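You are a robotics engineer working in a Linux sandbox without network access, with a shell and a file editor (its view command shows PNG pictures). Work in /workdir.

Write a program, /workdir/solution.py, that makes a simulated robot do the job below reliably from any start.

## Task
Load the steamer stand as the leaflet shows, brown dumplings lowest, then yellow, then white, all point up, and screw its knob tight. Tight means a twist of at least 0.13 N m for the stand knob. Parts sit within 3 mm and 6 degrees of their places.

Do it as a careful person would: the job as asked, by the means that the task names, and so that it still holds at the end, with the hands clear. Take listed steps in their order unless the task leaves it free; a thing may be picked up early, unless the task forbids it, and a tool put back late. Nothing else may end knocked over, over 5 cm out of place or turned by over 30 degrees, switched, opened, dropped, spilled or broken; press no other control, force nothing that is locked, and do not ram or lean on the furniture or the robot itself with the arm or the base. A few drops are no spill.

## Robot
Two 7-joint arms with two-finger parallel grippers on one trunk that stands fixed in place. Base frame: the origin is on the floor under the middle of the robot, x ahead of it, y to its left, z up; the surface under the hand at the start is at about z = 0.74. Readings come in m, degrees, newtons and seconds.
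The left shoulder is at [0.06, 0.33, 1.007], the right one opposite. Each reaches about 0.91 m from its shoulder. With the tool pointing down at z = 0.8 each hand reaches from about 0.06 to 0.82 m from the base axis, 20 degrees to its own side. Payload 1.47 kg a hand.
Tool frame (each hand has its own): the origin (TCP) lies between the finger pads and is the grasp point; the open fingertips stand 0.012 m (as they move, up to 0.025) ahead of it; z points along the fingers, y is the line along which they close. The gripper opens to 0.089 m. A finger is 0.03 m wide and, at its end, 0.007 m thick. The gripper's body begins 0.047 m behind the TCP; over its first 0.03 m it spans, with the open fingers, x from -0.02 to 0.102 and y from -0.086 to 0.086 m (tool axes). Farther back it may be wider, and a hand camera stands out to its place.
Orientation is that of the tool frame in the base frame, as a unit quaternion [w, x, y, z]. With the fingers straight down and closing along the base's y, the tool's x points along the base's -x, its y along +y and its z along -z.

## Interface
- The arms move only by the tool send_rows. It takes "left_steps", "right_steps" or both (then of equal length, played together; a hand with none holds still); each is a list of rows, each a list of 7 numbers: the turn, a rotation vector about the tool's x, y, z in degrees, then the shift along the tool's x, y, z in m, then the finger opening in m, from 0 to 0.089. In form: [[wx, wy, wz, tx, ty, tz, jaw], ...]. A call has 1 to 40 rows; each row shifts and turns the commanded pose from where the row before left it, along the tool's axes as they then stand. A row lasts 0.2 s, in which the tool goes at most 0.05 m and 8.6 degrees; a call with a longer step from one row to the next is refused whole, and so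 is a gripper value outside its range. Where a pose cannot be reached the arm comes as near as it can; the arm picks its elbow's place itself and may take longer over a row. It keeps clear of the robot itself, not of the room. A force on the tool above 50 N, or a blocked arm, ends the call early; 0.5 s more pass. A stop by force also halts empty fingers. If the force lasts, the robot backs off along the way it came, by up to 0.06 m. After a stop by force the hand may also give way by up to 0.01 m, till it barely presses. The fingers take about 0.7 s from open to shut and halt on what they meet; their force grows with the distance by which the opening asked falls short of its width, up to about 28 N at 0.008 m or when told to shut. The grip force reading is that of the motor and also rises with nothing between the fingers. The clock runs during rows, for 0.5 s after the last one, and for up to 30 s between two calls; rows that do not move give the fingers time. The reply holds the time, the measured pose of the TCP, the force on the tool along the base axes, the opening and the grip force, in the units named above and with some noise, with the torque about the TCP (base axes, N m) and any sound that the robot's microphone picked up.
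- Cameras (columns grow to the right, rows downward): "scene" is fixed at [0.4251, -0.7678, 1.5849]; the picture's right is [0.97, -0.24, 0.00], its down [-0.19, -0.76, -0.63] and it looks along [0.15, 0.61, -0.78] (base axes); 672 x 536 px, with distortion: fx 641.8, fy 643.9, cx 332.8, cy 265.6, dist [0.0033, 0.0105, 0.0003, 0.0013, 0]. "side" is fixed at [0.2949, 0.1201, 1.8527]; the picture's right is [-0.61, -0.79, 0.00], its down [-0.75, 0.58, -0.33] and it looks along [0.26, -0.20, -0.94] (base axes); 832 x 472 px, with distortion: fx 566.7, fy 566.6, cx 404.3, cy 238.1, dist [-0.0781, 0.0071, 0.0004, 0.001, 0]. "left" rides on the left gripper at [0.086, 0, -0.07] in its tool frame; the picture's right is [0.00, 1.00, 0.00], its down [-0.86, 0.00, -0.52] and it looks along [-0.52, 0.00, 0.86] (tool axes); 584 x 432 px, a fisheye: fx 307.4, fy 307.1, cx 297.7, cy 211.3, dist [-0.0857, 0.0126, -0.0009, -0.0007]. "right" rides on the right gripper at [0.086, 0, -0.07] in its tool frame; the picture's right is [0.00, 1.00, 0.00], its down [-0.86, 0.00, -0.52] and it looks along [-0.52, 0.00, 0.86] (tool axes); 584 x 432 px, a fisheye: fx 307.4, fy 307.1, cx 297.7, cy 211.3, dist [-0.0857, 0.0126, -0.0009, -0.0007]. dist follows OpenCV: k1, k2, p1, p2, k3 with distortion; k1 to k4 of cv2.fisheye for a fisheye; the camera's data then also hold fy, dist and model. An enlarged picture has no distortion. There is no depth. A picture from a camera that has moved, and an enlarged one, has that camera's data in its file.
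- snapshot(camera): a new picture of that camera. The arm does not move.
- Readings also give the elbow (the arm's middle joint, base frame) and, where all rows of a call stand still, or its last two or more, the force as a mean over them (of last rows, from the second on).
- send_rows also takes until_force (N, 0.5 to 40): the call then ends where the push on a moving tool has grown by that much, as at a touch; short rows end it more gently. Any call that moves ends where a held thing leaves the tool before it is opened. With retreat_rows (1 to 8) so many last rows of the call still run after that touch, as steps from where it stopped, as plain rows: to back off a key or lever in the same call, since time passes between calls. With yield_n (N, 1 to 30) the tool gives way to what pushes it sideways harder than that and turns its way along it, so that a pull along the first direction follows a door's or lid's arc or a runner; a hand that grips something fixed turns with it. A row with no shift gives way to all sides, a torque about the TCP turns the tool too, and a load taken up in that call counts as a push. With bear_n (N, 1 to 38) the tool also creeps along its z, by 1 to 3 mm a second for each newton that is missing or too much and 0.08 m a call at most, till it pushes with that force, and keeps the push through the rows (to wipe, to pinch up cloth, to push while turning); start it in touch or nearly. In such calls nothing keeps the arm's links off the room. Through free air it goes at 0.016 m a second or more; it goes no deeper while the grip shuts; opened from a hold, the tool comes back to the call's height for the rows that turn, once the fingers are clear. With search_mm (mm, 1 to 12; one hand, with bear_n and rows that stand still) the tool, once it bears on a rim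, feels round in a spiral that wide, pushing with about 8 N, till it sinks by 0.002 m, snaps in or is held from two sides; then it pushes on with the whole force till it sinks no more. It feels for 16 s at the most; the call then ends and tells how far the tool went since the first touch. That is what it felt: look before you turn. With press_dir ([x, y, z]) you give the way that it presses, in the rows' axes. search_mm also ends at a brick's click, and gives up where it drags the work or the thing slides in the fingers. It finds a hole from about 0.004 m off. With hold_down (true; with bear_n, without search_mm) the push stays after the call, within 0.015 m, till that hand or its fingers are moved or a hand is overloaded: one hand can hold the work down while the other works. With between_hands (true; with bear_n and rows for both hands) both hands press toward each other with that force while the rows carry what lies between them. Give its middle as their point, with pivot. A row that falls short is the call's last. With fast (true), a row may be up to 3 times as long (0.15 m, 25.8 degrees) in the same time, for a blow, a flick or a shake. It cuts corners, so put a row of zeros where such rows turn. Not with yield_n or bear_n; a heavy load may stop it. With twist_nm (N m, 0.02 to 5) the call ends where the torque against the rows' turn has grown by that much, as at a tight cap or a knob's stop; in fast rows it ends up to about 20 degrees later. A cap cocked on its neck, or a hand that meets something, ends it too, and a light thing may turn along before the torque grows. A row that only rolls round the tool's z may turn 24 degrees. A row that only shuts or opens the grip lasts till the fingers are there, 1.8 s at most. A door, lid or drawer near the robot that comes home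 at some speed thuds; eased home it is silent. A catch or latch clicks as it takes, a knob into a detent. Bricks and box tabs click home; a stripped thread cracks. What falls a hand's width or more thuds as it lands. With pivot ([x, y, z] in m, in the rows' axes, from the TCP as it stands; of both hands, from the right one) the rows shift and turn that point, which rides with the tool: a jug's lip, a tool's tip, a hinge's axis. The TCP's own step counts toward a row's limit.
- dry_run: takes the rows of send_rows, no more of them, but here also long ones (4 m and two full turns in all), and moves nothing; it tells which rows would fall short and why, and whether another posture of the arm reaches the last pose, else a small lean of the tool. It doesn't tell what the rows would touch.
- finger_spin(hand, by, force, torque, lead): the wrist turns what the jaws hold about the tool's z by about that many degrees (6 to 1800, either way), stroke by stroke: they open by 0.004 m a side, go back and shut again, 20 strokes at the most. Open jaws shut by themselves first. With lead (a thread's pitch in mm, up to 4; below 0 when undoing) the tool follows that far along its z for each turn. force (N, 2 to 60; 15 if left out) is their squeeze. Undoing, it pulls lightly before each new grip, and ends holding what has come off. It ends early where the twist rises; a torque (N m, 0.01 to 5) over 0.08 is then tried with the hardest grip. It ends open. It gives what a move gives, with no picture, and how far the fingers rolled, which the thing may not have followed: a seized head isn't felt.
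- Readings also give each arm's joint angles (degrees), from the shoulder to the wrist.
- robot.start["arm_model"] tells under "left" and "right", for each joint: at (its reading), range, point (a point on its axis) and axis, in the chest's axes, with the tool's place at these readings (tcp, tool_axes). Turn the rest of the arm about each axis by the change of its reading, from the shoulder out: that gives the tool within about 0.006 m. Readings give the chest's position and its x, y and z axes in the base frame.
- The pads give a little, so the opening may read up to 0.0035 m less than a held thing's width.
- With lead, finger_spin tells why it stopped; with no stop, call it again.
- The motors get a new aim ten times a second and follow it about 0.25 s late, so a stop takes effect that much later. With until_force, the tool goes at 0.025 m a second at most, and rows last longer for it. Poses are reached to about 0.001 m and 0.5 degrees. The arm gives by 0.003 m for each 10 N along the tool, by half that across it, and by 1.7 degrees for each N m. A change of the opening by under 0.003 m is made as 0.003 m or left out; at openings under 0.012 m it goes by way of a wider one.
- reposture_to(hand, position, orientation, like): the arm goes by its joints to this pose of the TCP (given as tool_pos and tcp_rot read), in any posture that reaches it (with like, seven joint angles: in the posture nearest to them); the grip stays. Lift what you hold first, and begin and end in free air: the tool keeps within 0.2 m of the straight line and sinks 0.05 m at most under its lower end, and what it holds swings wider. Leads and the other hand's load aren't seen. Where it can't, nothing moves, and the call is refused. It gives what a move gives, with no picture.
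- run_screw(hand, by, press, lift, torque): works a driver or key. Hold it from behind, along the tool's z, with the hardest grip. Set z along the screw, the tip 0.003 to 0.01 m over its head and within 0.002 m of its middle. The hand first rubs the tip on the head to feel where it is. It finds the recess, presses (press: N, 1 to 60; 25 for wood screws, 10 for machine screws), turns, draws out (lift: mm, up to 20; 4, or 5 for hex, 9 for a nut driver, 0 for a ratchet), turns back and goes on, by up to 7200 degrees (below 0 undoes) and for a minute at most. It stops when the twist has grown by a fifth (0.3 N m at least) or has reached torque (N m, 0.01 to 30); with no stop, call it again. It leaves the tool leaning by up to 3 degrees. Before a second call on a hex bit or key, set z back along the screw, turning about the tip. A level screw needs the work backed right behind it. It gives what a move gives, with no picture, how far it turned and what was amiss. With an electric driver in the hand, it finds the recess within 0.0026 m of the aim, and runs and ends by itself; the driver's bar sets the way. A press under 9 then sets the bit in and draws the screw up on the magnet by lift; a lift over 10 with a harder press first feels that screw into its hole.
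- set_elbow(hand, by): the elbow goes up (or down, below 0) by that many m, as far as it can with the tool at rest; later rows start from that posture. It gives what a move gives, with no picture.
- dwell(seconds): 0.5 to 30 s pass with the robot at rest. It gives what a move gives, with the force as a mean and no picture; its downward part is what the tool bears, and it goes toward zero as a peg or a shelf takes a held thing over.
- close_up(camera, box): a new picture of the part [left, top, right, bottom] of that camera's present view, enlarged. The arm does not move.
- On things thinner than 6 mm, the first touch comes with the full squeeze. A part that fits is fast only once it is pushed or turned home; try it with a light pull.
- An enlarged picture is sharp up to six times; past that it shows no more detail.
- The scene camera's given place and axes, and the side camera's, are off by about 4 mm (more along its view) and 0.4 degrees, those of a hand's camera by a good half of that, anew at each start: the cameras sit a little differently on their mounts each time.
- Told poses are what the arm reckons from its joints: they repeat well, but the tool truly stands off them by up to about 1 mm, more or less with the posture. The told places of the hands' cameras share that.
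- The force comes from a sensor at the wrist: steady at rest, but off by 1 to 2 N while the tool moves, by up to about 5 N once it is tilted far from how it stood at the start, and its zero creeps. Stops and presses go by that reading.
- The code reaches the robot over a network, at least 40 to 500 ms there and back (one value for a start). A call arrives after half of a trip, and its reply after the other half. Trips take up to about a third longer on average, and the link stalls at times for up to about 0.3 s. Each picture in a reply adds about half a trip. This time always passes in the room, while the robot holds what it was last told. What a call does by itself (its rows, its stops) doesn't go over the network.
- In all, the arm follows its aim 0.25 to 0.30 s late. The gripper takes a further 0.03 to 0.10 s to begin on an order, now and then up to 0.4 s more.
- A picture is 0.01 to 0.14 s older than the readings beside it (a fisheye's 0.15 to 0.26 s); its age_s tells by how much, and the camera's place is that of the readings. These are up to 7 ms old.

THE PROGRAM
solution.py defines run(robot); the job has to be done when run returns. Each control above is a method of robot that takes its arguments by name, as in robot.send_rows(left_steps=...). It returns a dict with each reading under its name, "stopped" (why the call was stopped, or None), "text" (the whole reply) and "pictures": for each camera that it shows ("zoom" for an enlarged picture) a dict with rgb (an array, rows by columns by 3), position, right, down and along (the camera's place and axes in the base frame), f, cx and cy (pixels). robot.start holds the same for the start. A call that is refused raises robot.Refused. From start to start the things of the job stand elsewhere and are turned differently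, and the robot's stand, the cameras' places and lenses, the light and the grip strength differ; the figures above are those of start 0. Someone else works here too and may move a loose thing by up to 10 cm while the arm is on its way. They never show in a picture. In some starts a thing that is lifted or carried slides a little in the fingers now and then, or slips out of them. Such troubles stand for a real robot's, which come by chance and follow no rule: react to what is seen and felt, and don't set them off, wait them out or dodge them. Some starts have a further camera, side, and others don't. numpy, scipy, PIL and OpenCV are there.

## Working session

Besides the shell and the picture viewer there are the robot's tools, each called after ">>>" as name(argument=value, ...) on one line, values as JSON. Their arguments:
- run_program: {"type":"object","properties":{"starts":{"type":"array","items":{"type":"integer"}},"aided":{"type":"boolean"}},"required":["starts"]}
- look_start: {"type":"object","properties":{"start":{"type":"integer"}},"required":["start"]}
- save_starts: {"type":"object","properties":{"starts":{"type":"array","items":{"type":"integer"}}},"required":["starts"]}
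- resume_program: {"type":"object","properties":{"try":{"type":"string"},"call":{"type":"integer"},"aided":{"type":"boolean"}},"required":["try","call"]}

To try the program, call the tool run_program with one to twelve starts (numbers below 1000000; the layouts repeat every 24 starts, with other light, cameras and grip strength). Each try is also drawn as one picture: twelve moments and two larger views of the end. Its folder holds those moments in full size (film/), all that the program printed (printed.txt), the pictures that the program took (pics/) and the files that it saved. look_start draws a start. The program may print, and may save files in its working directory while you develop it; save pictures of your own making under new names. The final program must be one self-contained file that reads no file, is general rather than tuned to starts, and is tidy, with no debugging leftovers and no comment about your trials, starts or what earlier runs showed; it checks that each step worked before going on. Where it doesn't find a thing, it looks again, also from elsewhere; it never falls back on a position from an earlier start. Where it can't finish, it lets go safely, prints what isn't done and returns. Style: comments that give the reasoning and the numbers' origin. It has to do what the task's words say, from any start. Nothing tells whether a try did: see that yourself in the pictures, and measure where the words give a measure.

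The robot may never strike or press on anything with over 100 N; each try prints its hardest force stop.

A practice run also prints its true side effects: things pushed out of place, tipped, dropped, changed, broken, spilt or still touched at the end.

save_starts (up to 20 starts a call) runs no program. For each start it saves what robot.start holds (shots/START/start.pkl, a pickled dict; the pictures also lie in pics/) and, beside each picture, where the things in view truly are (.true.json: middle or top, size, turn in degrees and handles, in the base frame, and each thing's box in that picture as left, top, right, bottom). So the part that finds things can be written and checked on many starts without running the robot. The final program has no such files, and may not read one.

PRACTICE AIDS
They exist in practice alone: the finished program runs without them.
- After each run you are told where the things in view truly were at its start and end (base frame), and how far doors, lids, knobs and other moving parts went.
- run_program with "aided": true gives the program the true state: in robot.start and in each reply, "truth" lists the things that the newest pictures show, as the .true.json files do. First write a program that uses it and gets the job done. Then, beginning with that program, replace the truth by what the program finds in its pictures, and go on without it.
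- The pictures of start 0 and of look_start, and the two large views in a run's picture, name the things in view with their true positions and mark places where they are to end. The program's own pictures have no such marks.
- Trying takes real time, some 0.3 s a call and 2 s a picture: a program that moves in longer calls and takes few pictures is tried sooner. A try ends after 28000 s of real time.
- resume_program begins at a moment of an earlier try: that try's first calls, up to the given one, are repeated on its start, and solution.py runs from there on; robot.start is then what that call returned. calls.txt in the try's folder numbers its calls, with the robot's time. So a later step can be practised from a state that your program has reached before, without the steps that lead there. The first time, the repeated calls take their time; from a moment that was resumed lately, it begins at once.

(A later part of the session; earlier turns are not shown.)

```bash
cd /workdir && cat src/a_head.py src/b_view.py
```

```text
"""Loads the steamer stand and screws its knob tight."""
from dataclasses import dataclass, field, replace
from functools import lru_cache
from itertools import islice, product

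import cv2
import numpy as np
from scipy import ndimage
from scipy.optimize import least_squares
from scipy.spatial.distance import cdist
from scipy.spatial.transform import Rotation
from scipy.stats import siegelslopes

MM = 0.001
UP = np.array([0.0, 0.0, 1.0])
OPEN = 0.089

# Heights, measured in pictures and by touch; they belong to the table and the steamer.
TABLE, TRAY, RIM = 0.740, 0.744, 0.752      # the table, a tray's floor, a tray's rim
BOSS, ROD_TOP = 0.754, 0.899                # where the first plate rests, where the rod ends
STOREY = 0.044                              # a plate and a sleeve, 22 mm each
FACE = 0.012                                # a plate's face over its underside
CUP_OUT, CUP_DEPTH = 0.0375, 0.0095         # a cup's distance from the rod, and its depth
PLAY = 0.005                                # a dumpling's 3 mm of play in it, and the error of measuring
KNOB_REST = 0.891                           # the knob's underside as it sits on the thread's start
HOVER = 0.045 * UP                          # from a grip to where the hand is clear of the parts
CALM = 0.85                                 # the share of a joint's range that leaves a safe margin
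SWING = 30                                  # the hand points this far aside, to keep the wrist bent
COLOURS = ("brown", "yellow", "white")
NAMES = {"plate": "plate", "sleeve": "sleeve", "knob": "knob", **{colour: colour + " dumpling" for colour in COLOURS}}


@dataclass
class Shape:
    profile: tuple  # the outline as (radius, height) in mm, from the underside up
    grip: float     # how far over the underside the pads' low corners go
    width: float    # the opening that is read while it is held
    jaw: float      # the opening to ask for
    tilts: tuple    # the angles at which it can come to rest on a level surface
    sure: float     # the least score of a close look from above while it stands upright


# A dumpling is widest 6 mm over its underside and narrows from there on, so the pads have to
# reach below that. An opening of 29 mm holds it with 1 to 3 N, well under the 7 N that dent.
DUMPLING = Shape(((12, 0), (15.8, 6), (14.8, 14), (9, 21), (1, 31.5)), 0.0015, 0.0297, 0.029, (0, 59, 99, 130), 0.2)
SHAPES = {"plate": Shape(((65, 0), (65, 15), (8, 15), (8, 22)), 0.0135, 0.0156, 0, (0,), 0),    # held by its hub
          "sleeve": Shape(((8, 0), (8, 22)), 0.006, 0.0156, 0, (0, 90), 0.5),
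          "knob": Shape(((14.7, 0), (14.7, 23), (12, 28)), 0.008, 0.030, 0, (0, 90, 180), 0.4),
          **dict.fromkeys(COLOURS, DUMPLING)}


def heading(degrees):
    """The level unit vector(s) at that angle from the base's x axis."""
    a = np.radians(degrees)
    return np.stack([np.cos(a), np.sin(a), 0 * a], -1)


def leaning(tilt, azimuth):
    """The unit vector that leans by tilt from the vertical toward azimuth."""
    return heading(azimuth) * np.sin(np.radians(tilt)) + UP * np.cos(np.radians(tilt))


def bearing(vector):
    return float(np.degrees(np.arctan2(vector[1], vector[0])))


def wrap(degrees, period=360):
    return (degrees + period / 2) % period - period / 2


def at_height(point, z):
    return np.array([point[0], point[1], z])


def apart(a, b):
    """Level distance between points."""
    return np.linalg.norm((np.asarray(a)[..., :2] - np.asarray(b)[..., :2]), axis=-1)


def turn(degrees):
    """The matrix of a rotation vector in degrees."""
    return Rotation.from_rotvec(np.radians(degrees)).as_matrix()


def turn_between(start, end):
    """The rotation vector, in degrees and in start's axes, that leads to end."""
    return np.degrees(Rotation.from_matrix(start.T @ end).as_rotvec())


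def upright(axis):
    """The least rotation that stands an axis upright."""
    return turn(tilt_of(axis) * heading(bearing(axis) - 90))


def tilt_of(axis):
    return float(np.degrees(np.arctan2(np.hypot(axis[0], axis[1]), axis[2])))


def tool_axes(azimuth, lean=45):
    """Fingers leaning from the vertical toward azimuth, closing level, the camera on top."""
    along = leaning(180 - lean, azimuth)
    across = heading(azimuth - 90)
    return np.column_stack([np.cross(across, along), across, along])


def finger_reach(gap):
    """How far the fingertips stand ahead of the TCP: they swing on 55 mm links, from
    12 mm when open to 25 mm when nearly shut."""
    return np.sqrt(0.055 ** 2 - ((gap - 0.018) / 2) ** 2) - 0.030


def corner_pose(point, azimuth, gap, lean=45):
    """The pose (TCP, axes) with the pads' low corners either side of point.

    Leaning 45 degrees, the hand reaches into a cup beside the rod and in among the
    dumplings, and its camera looks straight down on what it holds.
    """
    axes = tool_axes(azimuth, lean)
    return point - axes @ (-0.015, 0, finger_reach(gap)), axes


def moved(pose, by):
    return pose[0] + by, pose[1]


def over(pose, floor, gap):
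    """The pose, raised if need be till the fingertips are 1.2 mm over the height floor."""
    corners = np.array(list(product((-0.015, 0.015), (-gap / 2 - 0.008, gap / 2 + 0.008), [finger_reach(gap)])))
    return moved(pose, max(0, floor + 0.0012 - (pose[0] + corners @ pose[1].T)[:, 2].min()) * UP)


def hand_boxes(gap):
    """The hand as boxes (low corner, high corner) in the tool frame, measured in pictures."""
    g, z = gap / 2 / MM, finger_reach(gap) / MM
    boxes = [((-22, -55, -170), (28, 55, -47)),     # body
             ((-56, -25, -121), (-22, 25, -83)),    # block under the body
             ((77, -13, -100), (111, 13, -67))]     # camera
    for x, y0, y1, z0, z1 in ((15, g, g + 8, z - 13, z), (15, g, g + 14, z - 40, z - 13),
                              (20, g, g + 42, -65, z - 40)):
        boxes += [((-x, y0, z0), (x, y1, z1)), ((-x, -y1, z0), (x, -y0, z1))]
    return np.array(boxes) * MM


class View:
    """A picture of a hand's camera, with that camera's pose in the base frame."""

    def __init__(self, picture, place, axes, aim=None):
        self.picture, self.place, self.axes, self.aim = picture, np.asarray(place), np.asarray(axes), aim
        self.rgb = picture["rgb"].astype(np.float32)
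        self.free = np.ones(self.rgb.shape[:2], np.uint8)

    def pixels(self, points):
        x, y, z = np.moveaxis((points - self.place) @ self.axes, -1, 0)
        lens = self.picture
        if lens.get("model") == "fisheye":
            off = np.maximum(np.hypot(x, y), 1e-9)
            angle = np.arctan2(off, z)
            gain = angle * np.polyval(np.r_[lens["dist"][::-1], 1], angle ** 2) / off
        else:
            gain = 1 / np.maximum(z, 1e-3)
        return np.stack([lens["f"] * gain * x + lens["cx"],
                         lens.get("fy", lens["f"]) * gain * y + lens["cy"]], -1)

    def sample(self, points, image=None):
        """The colours (or another image's values) at a 2-D array of points."""
        where = self.pixels(points).astype(np.float32)
        return cv2.remap(self.rgb if image is None else image, where, None, cv2.INTER_LINEAR)

    def detail(self, point):
        """Pixels per metre of a level plane at that point."""
        a, b, c = self.pixels(point + np.array([[0, 0, 0], [MM, 0, 0], [0, MM, 0]]))
        return np.sqrt(abs(np.linalg.det([b - a, c - a]))) / MM

    def slide(self, point, z):
        """Where the line of sight to a point meets the height z."""
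        return self.place + (point - self.place) * (z - self.place[2]) / (point[..., 2:] - self.place[2])

    def hide_hand(self, tcp, axes, gap):
        """Marks the fingers and the body as telling nothing about the table."""
        corners = np.array(list(np.ndindex(2, 2, 2)))
        for low, high in np.delete(hand_boxes(gap), 2, 0):
            low[2] = max(low[2], -0.075)    # what lies farther back is out of sight
            if low[2] < high[2]:
                outline = self.pixels(tcp + (low + corners * (high - low)) @ axes.T)
                cv2.fillConvexPoly(self.free, cv2.convexHull(outline.astype(np.int32)), 0)
        margin = 2 * int(self.picture["f"] * 0.008) + 3
        self.free = cv2.erode(self.free, np.ones((margin, margin), np.uint8), borderValue=0)


def camera_axes(picture):
    return np.column_stack([picture["right"], picture["down"], picture["along"]])


def fit_mount(view, gap):
    """The camera's true place in the tool frame (in which view is given), or None.

    The told place is some 2 mm off, too much for a 7 mm bore on a 6 mm rod. The black
    fingers stand at a known place, so the camera is shifted till their outline fits.
    """
    y, z = gap / 2 + 0.0005, finger_reach(gap)
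    edges = [((-0.0158, y, z - 0.034), (-0.0158, y, z - 0.002), 20),    # the pad's lower edge
             ((-0.0138, y, z), (0.0112, y, z), 20),                     # its front edge
             ((0.0142, y + 0.003, z), (0.0142, y + 0.006, z), 6)]       # the finger's tip
    points, ways = [], []
    for side in (-1, 1):
        for a, b, count in edges:
            line = np.linspace(a, b, count) * (1, side, 1)
            points += list(line)
            ways += [side * (line[1] - line[0])] * count
    points, ways = np.array(points), np.array(ways)
    grey = cv2.GaussianBlur(view.rgb.mean(2), (0, 0), 0.7)
    shift = np.zeros(3)
    for reach in (14, 6, 3):    # pixels, of which a millimetre has about three
        seen = view.pixels(points - shift * MM)
        way = view.pixels(points - shift * MM + 0.1 * ways) - seen
        out = way[:, ::-1] * (1, -1) / np.linalg.norm(way, axis=1, keepdims=True)
        steps = np.arange(-reach, reach, 0.25)
        across = (seen[:, None] + steps[:, None] * out[:, None]).astype(np.float32)
        rise = np.gradient(cv2.remap(grey, across, None, cv2.INTER_LINEAR), axis=1)
        found = seen + steps[rise.argmax(1), None] * out
        fit = least_squares(lambda s: ((view.pixels(points - s * MM) - found) * out).sum(1),
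                            shift, loss="cauchy", f_scale=reach / 8)
        shift = fit.x
    return view.place + shift * MM if np.mean(abs(fit.fun) < 1) > 0.75 else None


class Patch:
    """A square of a level plane, redrawn from a view as if seen from straight above."""

    def __init__(self, view, middle, half, scale=None, masked=True):
        self.view, self.middle = view, np.asarray(middle, float)
        self.scale = scale or view.detail(self.middle)
        self.half = int(half * self.scale)
        rows, cols = np.mgrid[:2 * self.half + 1, :2 * self.half + 1]
        self.points = self.point(cols, rows)
        shrink = view.detail(self.middle) / self.scale
        self.rgb = view.sample(self.points, cv2.GaussianBlur(view.rgb, (0, 0), max(0.3, shrink / 2 - 0.2)))
        free = view.sample(self.points, view.free if masked else np.ones_like(view.free))
        self.free = cv2.erode(free, np.ones((5, 5), np.uint8)).astype(np.float32)
        # Shadows and glints make contrast and its sign worthless here, so an edge counts
        # by its direction alone (doubled, as a complex number) once it is above the grain.
        smooth = cv2.GaussianBlur(self.rgb, (0, 0), 1.0)
        slope = np.gradient(smooth, axis=1) + 1j * np.gradient(smooth, axis=0)
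        power = (abs(slope) ** 2).sum(2)
        grain = np.percentile(power[self.free > 0], 30) if self.free.any() else 1
        self.edges = self.free * (slope ** 2).sum(2) / (power + 12 * grain + 0.1)

    def point(self, col, row):
        col, row = np.asarray(col, float), np.asarray(row, float)
        return self.middle + np.stack([col - self.half, row - self.half, 0 * col], -1) / self.scale

    def band(self, inner, outer):
        """Weights of a ring-shaped filter, and the angle of each of its pixels."""
        n = int(outer * self.scale) + 2
        offset = (np.arange(-n, n + 1) + 1j * np.arange(-n, n + 1)[:, None])
        off = abs(offset)
        weight = np.clip(np.minimum(off - inner * self.scale, outer * self.scale - off) + 1, 0, 1)
        return weight / weight.sum(), np.angle(offset)

    def gather(self, image, kernel):
        return cv2.filter2D(np.float32(image), -1, np.float32(kernel), borderType=cv2.BORDER_CONSTANT)

    def agreement(self, weight, angle, strict):
        """For each pixel, how far the edges under a filter face the way of its angles.
        Straight edges, which touch any outline somewhere, count against it by strict."""
        total = (self.gather(self.edges.real, weight * np.cos(2 * angle))
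                 + self.gather(self.edges.imag, weight * np.sin(2 * angle)))
        return total - strict * np.hypot(self.gather(self.edges.real, weight), self.gather(self.edges.imag, weight))

    def roundness(self, inner, outer=None, least=0.6, strict=0):
        """For each pixel, the share of a ring round it that is edges running along the ring."""
        weight, angle = self.band(inner, outer or inner)
        return self.agreement(weight, angle, strict) / np.maximum(self.gather(self.free, weight), least)

    def peaks(self, score, least, spacing):
        """The local maxima of a score as (point, score), best first."""
        top = ndimage.maximum_filter(score, 2 * int(spacing * self.scale) + 1)
        rows, cols = np.nonzero((score == top) & (score > least))
        found = []
        for row, col in zip(rows, cols):
            near = np.s_[max(row - 2, 0):row + 3, max(col - 2, 0):col + 3]
            weight = np.maximum(score[near] - 0.8 * score[row, col], 0)
            found.append((np.tensordot(weight, self.points[near], 2) / weight.sum(), score[row, col]))
        return sorted(found, key=lambda peak: -peak[1])

    def best(self, score, within):
        """The highest peak of a score near the patch's middle, as (point, score)."""
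        peaks = self.peaks(score, 0, MM)
        return next((peak for peak in peaks if apart(peak[0], self.middle) < within), (self.middle, 0))
```

```bash
cd /workdir && cat src/c_find.py src/d_scene.py
```

```text
@dataclass(eq=False)
class Part:
    kind: str
    foot: np.ndarray        # the middle of its underside
    score: float = 1.0      # how surely it was seen
    axis: np.ndarray = field(default_factory=UP.copy)
    cup: float = 0.0        # of a plate: the bearing of one of its cups

    @property
    def shape(self):
        return SHAPES[self.kind]

    @property
    def radius(self):
        return max(self.shape.profile)[0] * MM

    @property
    def middle(self):
        return self.foot + self.shape.profile[-1][1] / 2 * MM * self.axis

    def rings(self, profile=None):
        """Points on the circles of its outline, or on others given as (radius, height) in mm."""
        radius, height = np.transpose(profile or self.shape.profile)[..., None, None] * MM
        return self.foot + (radius * heading(np.arange(0, 360, 10)) + height * UP) @ upright(self.axis)


def resting(kind, place, axis=UP):
    """A part with its middle over place and its lowest point at that height."""
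    part = Part(kind, np.zeros(3), axis=axis)
    return replace(part, foot=place - at_height(part.middle, part.rings()[..., 2].min()))


# A plate's twelve steam holes lie in three diamonds between the cups; as complex numbers,
# for a cup in the direction 0 (radii and angles measured in pictures from above).
HOLES = np.array([radius * MM * np.exp(1j * np.radians(group + side))
                  for group in (60, 180, 300) for radius, side in ((34, 0), (56, 0), (46, -9), (46, 9))])


def find_holes(patch):
    """The dark dots of a steam hole's size, 4.5 mm, as complex numbers."""
    grey = patch.rgb.mean(2)
    inside = patch.gather(grey, patch.band(0, 1.3 * MM)[0])
    around = patch.gather(grey, patch.band(3.2 * MM, 3.6 * MM)[0])
    score = patch.roundness(2.25 * MM, least=0.9) * (inside < 0.92 * around)
    return np.array([complex(*point[:2]) for point, _ in patch.peaks(score, 0.4, 2 * MM)[:200]])


def fit_plate(patch, middle, pose, seen, model):
    """A plate's place and lean from the perspective of its holes."""
    pixels = patch.view.pixels(np.column_stack([seen.real, seen.imag, np.full(len(seen), patch.middle[2])]))
    holes = np.column_stack([model.real, model.imag, np.zeros(len(model))])

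    def misfit(p):    # few holes tell little about the lean, which is then taken as level
        points = p[:3] * MM + holes @ (turn([*p[3:5], 0]) @ turn(UP * p[5])).T
        return np.r_[(patch.view.pixels(points) - pixels).ravel(), 0.1 * p[3:5]]

    p = least_squares(misfit, [middle.real / MM, middle.imag / MM, patch.middle[2] / MM, 0, 0,
                               np.degrees(np.angle(pose))], loss="soft_l1").x
    axis = turn([*p[3:5], 0])[:, 2]
    return Part("plate", p[:3] * MM - FACE * axis, len(seen) / 12, axis, p[5])


def find_plates(patch, slack=1.5 * MM):
    """The plates whose faces lie about in the patch's plane. Their shiny outlines mislead,
    so they are found by the pattern of their holes."""
    dots, plates = find_holes(patch), []
    while len(dots) >= 6:
        span = dots[None, :] - dots[:, None]
        best = (0,)
        for inner, outer in zip(*np.nonzero(abs(abs(span) - 22 * MM) < 2 * MM)):
            pose = span[inner, outer] / (HOLES[1] - HOLES[0])
            pose /= abs(pose)
            middle = (dots[inner] + dots[outer] - pose * (HOLES[0] + HOLES[1])) / 2
            for reach in (5 * slack, 2 * slack, slack):
                off = abs(middle + pose * HOLES[:, None] - dots)
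                hits = off.min(1) < reach
                seen, model = dots[off.argmin(1)[hits]], HOLES[hits]
                if len(seen) < 5:
                    break
                pose = np.vdot(model - model.mean(), seen) / np.sum(abs(model - model.mean()) ** 2)
                middle = seen.mean() - pose * model.mean()
            if len(seen) > best[0] and abs(abs(pose) - 1) < 0.06:
                best = (len(seen), middle, pose, seen, model)
        if best[0] < 6:
            break
        _, middle, pose, seen, model = best
        plates.append(fit_plate(patch, middle, pose, seen, model))
        dots = dots[abs(dots - middle) > 0.062]
    return plates


def tint(rgb):
    """Logarithms of red over green and of green over blue, which shade hardly changes."""
    red, green, blue = np.log(np.moveaxis(rgb, -1, 0) + 5)
    return red - green, green - blue


def ring_of(middle, inner, outer):
    return middle + np.linspace(inner, outer, 12)[:, None, None] * heading(np.arange(0, 360, 7.5))


def likeness(patch, part):
    """For each pixel: how well the patch's edges fit a drawing of the part that is shifted
    as far as that pixel lies from the middle, and how much of the drawing is in sight."""
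    half = int(0.032 * patch.scale)
    drawing = np.zeros((2 * half + 1, 2 * half + 1), np.uint8)

    def fill(points, shade):
        flat = patch.view.slide(points.reshape(-1, 3), patch.middle[2]) - patch.middle
        corners = np.int32(np.round((flat[:, :2] * patch.scale + half) * 16))    # in 16ths of a pixel
        cv2.fillConvexPoly(drawing, cv2.convexHull(corners), shade, cv2.LINE_8, 4)

    rings = part.rings()
    for k in range(len(rings) - 1):
        fill(rings[k:k + 2], 120)
    end = -1 if (patch.view.place - part.middle) @ part.axis > 0 else 0    # the end that shows
    fill(rings[end], 200)
    if part.kind == "sleeve" or (part.kind == "knob" and end == 0):
        fill(part.rings([(4.2, part.shape.profile[end][1])]), 80)    # the bore
    smooth = cv2.GaussianBlur(np.float32(drawing), (0, 0), max(0.35 * MM * patch.scale, 0.6))
    slope = np.gradient(smooth, axis=1) + 1j * np.gradient(smooth, axis=0)
    weight = abs(slope) / abs(slope).sum()
    return patch.agreement(weight, np.angle(slope), strict=0.5), patch.gather(patch.free, weight)


def match(patches, guess, within, least=0.7):
    """The places near guess at which such a part shows in these patches of one plane, as
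    parts, the likeliest first. Less than least of a whole drawing in sight lowers the score."""
    fit, shown = np.sum([likeness(patch, guess) for patch in patches], 0)
    middle = patches[0].middle
    return [replace(guess, foot=guess.foot + place - middle, score=score)
            for place, score in patches[0].peaks(fit / np.maximum(shown, least), 0, 0.004)
            if abs(place - middle).max() < within]


def kinds_for(views, part):
    """The kinds of a part's shape that its colour allows.

    Under many lights, white and steel have both tints within 0.2 of 0, yellow has 0.72 and
    more of green over blue, brown 0.2 and more of red over green, and the trays and the mat
    have less red than green. A warm light on white is told from brown by its brightness.
    """
    disc, found = ring_of(part.middle, 2 * MM, 0.75 * part.radius), []
    for view in views:
        shown = view.sample(disc, view.free) > 0
        if shown.mean() > 0.5:
            rgb, usual = view.sample(disc)[shown], np.percentile(view.rgb[::8, ::8].mean(2), 60)
            found.append([*tint(np.median(rgb, 0)), *np.percentile(rgb.mean(1), (30, 80)) / usual])
    if not found:
        return []
    red, yellow, dull, light = np.median(found, 0)
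    pale = light - 2.5 * red > 0.7
    log.colours = red, yellow, dull, light
    allowed = {"yellow": yellow > 0.58 and red > -0.05,
               "brown": yellow <= 0.58 and red > 0.13 and not pale,
               "white": -0.14 < yellow < 0.32 and -0.17 < red < 0.28 and pale,
               "sleeve": light > 1,    # it mirrors whatever is near
               "knob": abs(yellow) < 0.3 and -0.17 < red < 0.3 and dull < 0.9}
    return [kind for kind in allowed if allowed[kind] and SHAPES[kind] is part.shape]


def find_rod(view, near, within):
    """The middle of the rod's tip, and how well it shows. Its turned face glints as a star of
    edges that run outward; 1.7 mm lower, under the chamfer, the rod has its full 6 mm."""
    face, shank = (Patch(view, near - depth * UP, within + 0.006, 7000) for depth in (0, 1.7 * MM))
    star = -face.roundness(0.5 * MM, 1.6 * MM, strict=-0.5)
    return face.best((star + shank.roundness(3 * MM)) / 2, within)


def with_lean(view, dumpling):
    """A dumpling that was taken to be upright, with the lean that its point shows; None if no
    point shows. Its outline from above is its widest band, 6 mm over the underside and
    25.5 mm under the point. Seen from the point, where the pleats meet, its shading changes
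    in the sharpest steps; the soft edges of shadows are filtered out first."""
    band = dumpling.foot + 0.006 * dumpling.axis
    patch = Patch(view, band, 0.024, 5000)
    grey = np.log(cv2.GaussianBlur(patch.rgb.mean(2), (0, 0), 0.8) + 10)
    grey -= cv2.GaussianBlur(grey, (0, 0), 4)
    body = np.float32(apart(patch.points, band) < 0.0135) * patch.free
    steps = np.arange(-12, 12, 0.4) * MM
    tries = np.stack(np.meshgrid(steps, steps), -1).reshape(-1, 1, 2)
    total, count = 0, 0
    for radius in np.arange(2.5, 11, 0.5) * MM:
        where = np.float32((tries + radius * heading(np.arange(0, 365, 5))[:, :2]) * patch.scale + patch.half)
        inside = cv2.remap(body, where, None, cv2.INTER_LINEAR)
        inside = inside[:, 1:] * inside[:, :-1]
        total += inside * np.clip(np.diff(cv2.remap(grey, where, None, cv2.INTER_LINEAR), axis=1), -0.03, 0.03)
        count += inside
    sharp = ((total / (count + 4)) ** 2).sum(1)
    log.clear = sharp.max() / np.percentile(sharp, 90)
    if sharp.max() < 1.7 * np.percentile(sharp, 90):
        return None
    axis = view.slide(band + np.r_[tries[sharp.argmax(), 0], 0], band[2] + 0.0255) - band
    axis /= np.linalg.norm(axis)
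    return replace(dumpling, foot=band - 0.006 * axis, axis=axis)


def find_near(view, part, within, across=None):
    """The part as a close view shows it, about upright and near its supposed place, or None.
    Between pads that close along across, a part shows poorly, but it cannot be off that way."""
    if part.kind == "plate":    # the hand's mask is generous, and would cover holes that show beside the fingers
        found = find_plates(Patch(view, part.foot + FACE * part.axis, within + 0.065, 2200, masked=False))
        return next((plate for plate in found if apart(plate.foot, part.foot) < within), None)
    found, least = match([Patch(view, part.middle, within + 0.026, 3000)], part, within, least=0.6), 0.17
    if across is not None:
        found, least = [seen for seen in found if abs((seen.foot - part.foot) @ across) < 0.0018], 0.11
    for seen in found[:3]:
        if seen.score > least and (across is not None or part.kind in kinds_for([view], seen)):
            return with_lean(view, seen) if part.shape is DUMPLING else seen
    return None


def find_pose(views, part, floors):
    """The part, standing or toppled on one of these heights, as it best fits views from
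    several sides, or None. From above alone, a toppled dumpling is as round as an upright one."""
    patches = [Patch(view, at_height(part.middle, floors[0] + 0.013), 0.05, 1800) for view in views]
    tilts = part.shape.tilts if len(floors) == 1 else range(0, 151, 18)    # in a cup it may lie anyhow
    guesses = [resting(part.kind, at_height(part.middle, floor), leaning(tilt, azimuth)) for floor in floors
               for tilt in tilts for azimuth in range(0, 360, 12 if tilt % 180 else 360)]
    found = [seen for guess in guesses for seen in match(patches, guess, 0.022, least=1.4)[:1]
             if seen.score > 0.22 and part.kind in kinds_for(views, seen)]
    return max(found, key=lambda seen: seen.score, default=None)


def chart(views, z, test, bridge=1):
    """The points of a level grid over the table that pass a colour test in nearly all views
    of them, as one array for each large connected region. What stands higher drops out,
    since each view throws it onto another place."""
    grid = np.stack(np.meshgrid(np.arange(0.35, 1.1, 0.002), np.arange(-0.7, 0.7, 0.002), z), -1)[:, :, 0]
    seen = [view.sample(grid, view.free) > 0 for view in views]
    votes = [free & test(view.sample(grid, cv2.blur(view.rgb, (3, 3)))) for view, free in zip(views, seen)]
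    passed = ndimage.binary_opening(sum(votes) > 0.7 * sum(seen), iterations=2)
    regions, count = ndimage.label(ndimage.binary_dilation(passed, iterations=bridge))
    regions = [grid[passed & (regions == k + 1)] for k in range(count)]
    return [region for region in regions if len(region) > 4000]


def find_trays(views):
    """The corners of each tray's rim."""
    def blue_or_green(rgb):
        red, yellow = tint(rgb)
        return (red + yellow < -0.18) | (red < -0.18)
    return [cv2.boxPoints(cv2.minAreaRect(np.float32(region[:, :2])))
            for region in chart(views, RIM, blue_or_green, bridge=15)]


def find_table(views):
    """The corners (low, high) of the wood that was seen."""
    def wood(rgb):
        red, yellow = tint(rgb)
        return (red > 0.17) & (yellow < 0.7)
    return np.percentile(max(chart(views, TABLE, wood, bridge=15), key=len)[:, :2], (0.2, 99.8), axis=0)


def find_leaflet(views):
    """The ends (right, left) of the leaflet's front foot, or None."""
    def paper(rgb):
        red, yellow = tint(rgb)
        return (abs(red) < 0.17) & (abs(yellow - 0.08) < 0.2)
    def behind(region):
        return np.sum((region[:, 0] > 0.75) & (abs(region[:, 1]) < 0.35))
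    region = max(chart(views, TABLE, paper), key=behind, default=None)
    if region is None or behind(region) < 2000:
        return None
    y = np.unique(region[:, 1])
    x = ndimage.minimum(region[:, 0], np.searchsorted(y, region[:, 1]), np.arange(len(y)))
    slope, offset = siegelslopes(x, y)
    straight = y[abs(x - offset - slope * y) < 0.008]
    return np.array([[offset + slope * end, end, TABLE] for end in (straight.min(), straight.max())])


def posts(points, radius, top):
    """Obstacles are upright cylinders that stand on the table: rows of x, y, radius, top."""
    points = np.atleast_2d(points)
    return np.column_stack(np.broadcast_arrays(points[:, 0], points[:, 1], radius, top))


def clearance(balls, obstacles):
    """The least distance of balls (rows of x, y, z, radius) from obstacles, up to 5 cm."""
    low, high = (balls[:, :3] - balls[:, 3:]).min(0) - 0.05, (balls[:, :3] + balls[:, 3:]).max(0) + 0.05
    near = obstacles[(obstacles[:, 3] > low[2]) & np.all(obstacles[:, :2] + obstacles[:, 2:3] > low[:2], 1)
                     & np.all(obstacles[:, :2] - obstacles[:, 2:3] < high[:2], 1)]
    balls = balls[balls[:, 2] - balls[:, 3] < near[:, 3].max(initial=0) + 0.05]
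    beside = cdist(balls[:, :2], near[:, :2]) - near[:, 2]
    above = balls[:, 2:3] - near[:, 3]
    gaps = np.hypot(np.maximum(beside, 0), np.maximum(above, 0)) + np.minimum(np.maximum(beside, above), 0)
    return (gaps - balls[:, 3:]).min(initial=0.05)


class Scene:
    """What is known of the table."""

    def __init__(self, views):
        self.bounds, self.trays = find_table(views), find_trays(views)
        self.rims = np.vstack([posts(np.linspace(a, b, 80), 0.003, RIM) for corners in self.trays
                               for a, b in zip(corners, np.roll(corners, 1, 0))] + [np.zeros((0, 4))])
        self.leaflet = np.zeros((0, 4))
        foot = find_leaflet(views)
        if foot is not None:    # a tent 0.19 deep and 0.265 high, whose front rises at 60 degrees
            back = heading(bearing(foot[1] - foot[0]) - 90)
            self.leaflet = np.vstack([posts(np.linspace(*foot, 43) + depth * back, 0.008,
                                            TABLE + min(0.015 + 1.73 * depth, 0.27))
                                      for depth in np.arange(0, 0.2, 0.012)])
        self.stand = None   # the rod's foot
        self.plates = 0     # how many are on the rod
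        self.cup = None     # the bearing of one of their cups
        self.filled = set()     # which cups of the top plate hold a dumpling
        self.knob_on = False
        self.loose = {**dict.fromkeys(SHAPES, 3), "knob": 1}    # how many of each must lie about
        self.seen = []      # whatever looked like a loose part, the surest first
        self.missed = []    # places at which a close look found nothing

    @property
    def face(self):
        """The height of the top plate's face."""
        return BOSS + FACE + STOREY * (self.plates - 1)

    @property
    def parts(self):
        """The loose parts: of each kind the surest, as many as there must be."""
        return [part for kind, count in self.loose.items()
                for part in [part for part in self.seen if part.kind == kind][:count]]

    def take_away(self, part):
        self.seen.remove(part)
        self.loose[part.kind] -= 1

    def cups(self):
        return at_height(self.stand, self.face - CUP_DEPTH) + CUP_OUT * heading(self.cup + np.arange(0, 360, 120))

    def floor(self, point):
        """The point of the table or the tray under that point."""
        inside = any(cv2.pointPolygonTest(corners, (float(point[0]), float(point[1])), False) > 0
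                     for corners in self.trays)
        return at_height(point, TRAY if inside else TABLE)

    def on_plate(self, part):
        return self.plates and apart(part.middle, self.stand) < 0.066

    def obstacles(self, without=None):
        found = [self.rims, self.leaflet]
        for part in self.parts + [Part("white", self.cups()[k]) for k in self.filled]:
            if part is not without:
                found += [posts(ring.mean(0), radius * MM + MM, ring[:, 2].max() + MM)
                          for ring, (radius, _) in zip(part.rings(), part.shape.profile)]
        if self.stand is not None:
            found += [posts(self.stand, 0.003, ROD_TOP), posts(self.stand, 0.06, TRAY + 0.003),
                      posts(self.stand, 0.015, ROD_TOP + 0.02 if self.knob_on else BOSS)]
        if self.plates:
            found += [posts(self.stand, 0.065, self.face), posts(self.stand, 0.008, self.face + 0.01),
                      posts(self.stand + 0.064 * heading(np.arange(0, 360, 3)), 0.001, self.face + 0.003)]
        return np.vstack(found)

    def hidden(self, view, point):
        """Whether the leaflet, whose drawings look like parts, or the stand is in the way."""
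        screens = self.leaflet
        if not self.plates or apart(point, self.stand) > 0.06 or point[2] < self.face - 0.01:
            screens = np.vstack([screens, posts(self.stand, 0.06, self.face + 0.015 if self.plates else BOSS + 0.005)])
        sight = np.linspace(point + 0.012 * UP, view.place, 60)
        return clearance(np.column_stack([sight, np.zeros(60)]), screens) < 0

    def find_stack(self, patches):
        """Looks for the top plate in patches at its height; tells whether it was there."""
        found = [plate for patch in patches for plate in find_plates(patch)
                 if abs(plate.foot[2] + FACE - self.face) < 0.007 and apart(plate.foot, self.stand) < 0.125]
        if found:
            plate = max(found, key=lambda plate: plate.score)
            self.stand = at_height(plate.foot, TABLE)
            self.cup += wrap(plate.cup - self.cup, 120)
        return bool(found)

    def find_bare_stand(self, patches, plates):
        """Looks for the stand's round foot; tells whether it was there."""
        found = [peak for patch in patches for peak in patch.peaks(patch.roundness(0.0595, least=0.8), 0.5, 0.05)
                 if all(apart(peak[0], plate.foot) > 0.06 for plate in plates)]
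        if found:
            self.stand = at_height(max(found, key=lambda peak: peak[1])[0], TABLE)
        return bool(found)

    def search(self, views, kinds, axes=(UP,)):
        """Whatever looks like a part of these shapes, with one of these axes, on the table or
        astray on the top plate. A part's look changes with the line of sight, so it is drawn
        anew for each square of 6 cm."""
        squares = product(*[np.arange(low + 0.01, high + 0.01, 0.06) for low, high in self.bounds.T])
        places, found = [self.floor(square) for square in squares], []
        if self.plates:
            places += list(at_height(self.stand, self.face - 0.004) + 0.04 * heading(self.cup + np.arange(0, 360, 60)))
        for place in places:
            near = [view for view in sorted(views, key=lambda view: apart(view.place, place))
                    if view.sample(ring_of(place, 0, 0.04), view.free).mean() > 0.3 and not self.hidden(view, place)][:4]
            patches = [Patch(view, place + 0.013 * UP, 0.06, 1400) for view in near]
            for kind, axis in product(kinds, axes) if near else ():
                for part in match(patches, resting(kind, place, axis), 0.031, least=1.4):
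                    if part.score > 0.17 and bool(self.on_plate(part)) == (place[2] > RIM):
                        found += [replace(part, kind=kind) for kind in kinds_for(near, part)]
        known = [self.stand] + [self.cups()[cup] for cup in self.filled]
        return [part for part in found if apart(part.middle, known).min() > 0.019]

    def keep(self, found):
        """Keeps the surest of the parts that claim one place."""
        self.seen = []
        for part in sorted(found, key=lambda part: (part.kind != "plate", -self.trust(part))):
            if all(apart(part.middle, other.middle) > (0.06 if other.kind == "plate" else 0.022) for other in self.seen):
                self.seen.append(part)

    def trust(self, part):
        return part.score * 0.7 ** sum(apart(part.foot, place) < 0.012 for place in self.missed)

    def read(self, views):
        """Finds the stand and the loose parts in views of the whole table; tells whether the
        stand was there."""
        def patches(z, scale=None):
            return [Patch(view, at_height(view.aim, z), 0.24, scale) for view in views]

        plates = [plate for patch in patches(TRAY + FACE) for plate in find_plates(patch)]
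        if not (self.find_stack(patches(self.face)) if self.plates else self.find_bare_stand(patches(TRAY, 800), plates)):
            return False
        plates = [plate for plate in plates if apart(plate.foot, self.stand) > 0.03]
        self.keep(plates + self.search(views, ("white", "sleeve", "knob")))
        # A toppled dumpling or knob still passes for an upright one, but not so a sleeve.
        if sum(part.kind == "sleeve" and self.trust(part) > 0.3 for part in self.seen) < self.loose["sleeve"]:
            self.keep(self.seen + self.search(views, ("sleeve",), heading(np.arange(0, 180, 22.5))))
        return True

    def free_spots(self):
        """Places on the table's front half with room for a small part, and a cost for each:
        it is best where much is free and a tray's rim would stop what rolls."""
        obstacles, found = self.obstacles(), []
        for spot in product(np.arange(self.bounds[0][0] + 0.06, 0.7, 0.025), np.arange(*self.bounds[:, 1] + (0.08, -0.08), 0.025)):
            spot = self.floor(spot)
            room = clearance(np.array([[*spot, 0]]), obstacles)
            if room > 0.028:
                found.append((spot, 60 * (0.05 - room) + (spot[2] == TABLE)))
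        return found
```

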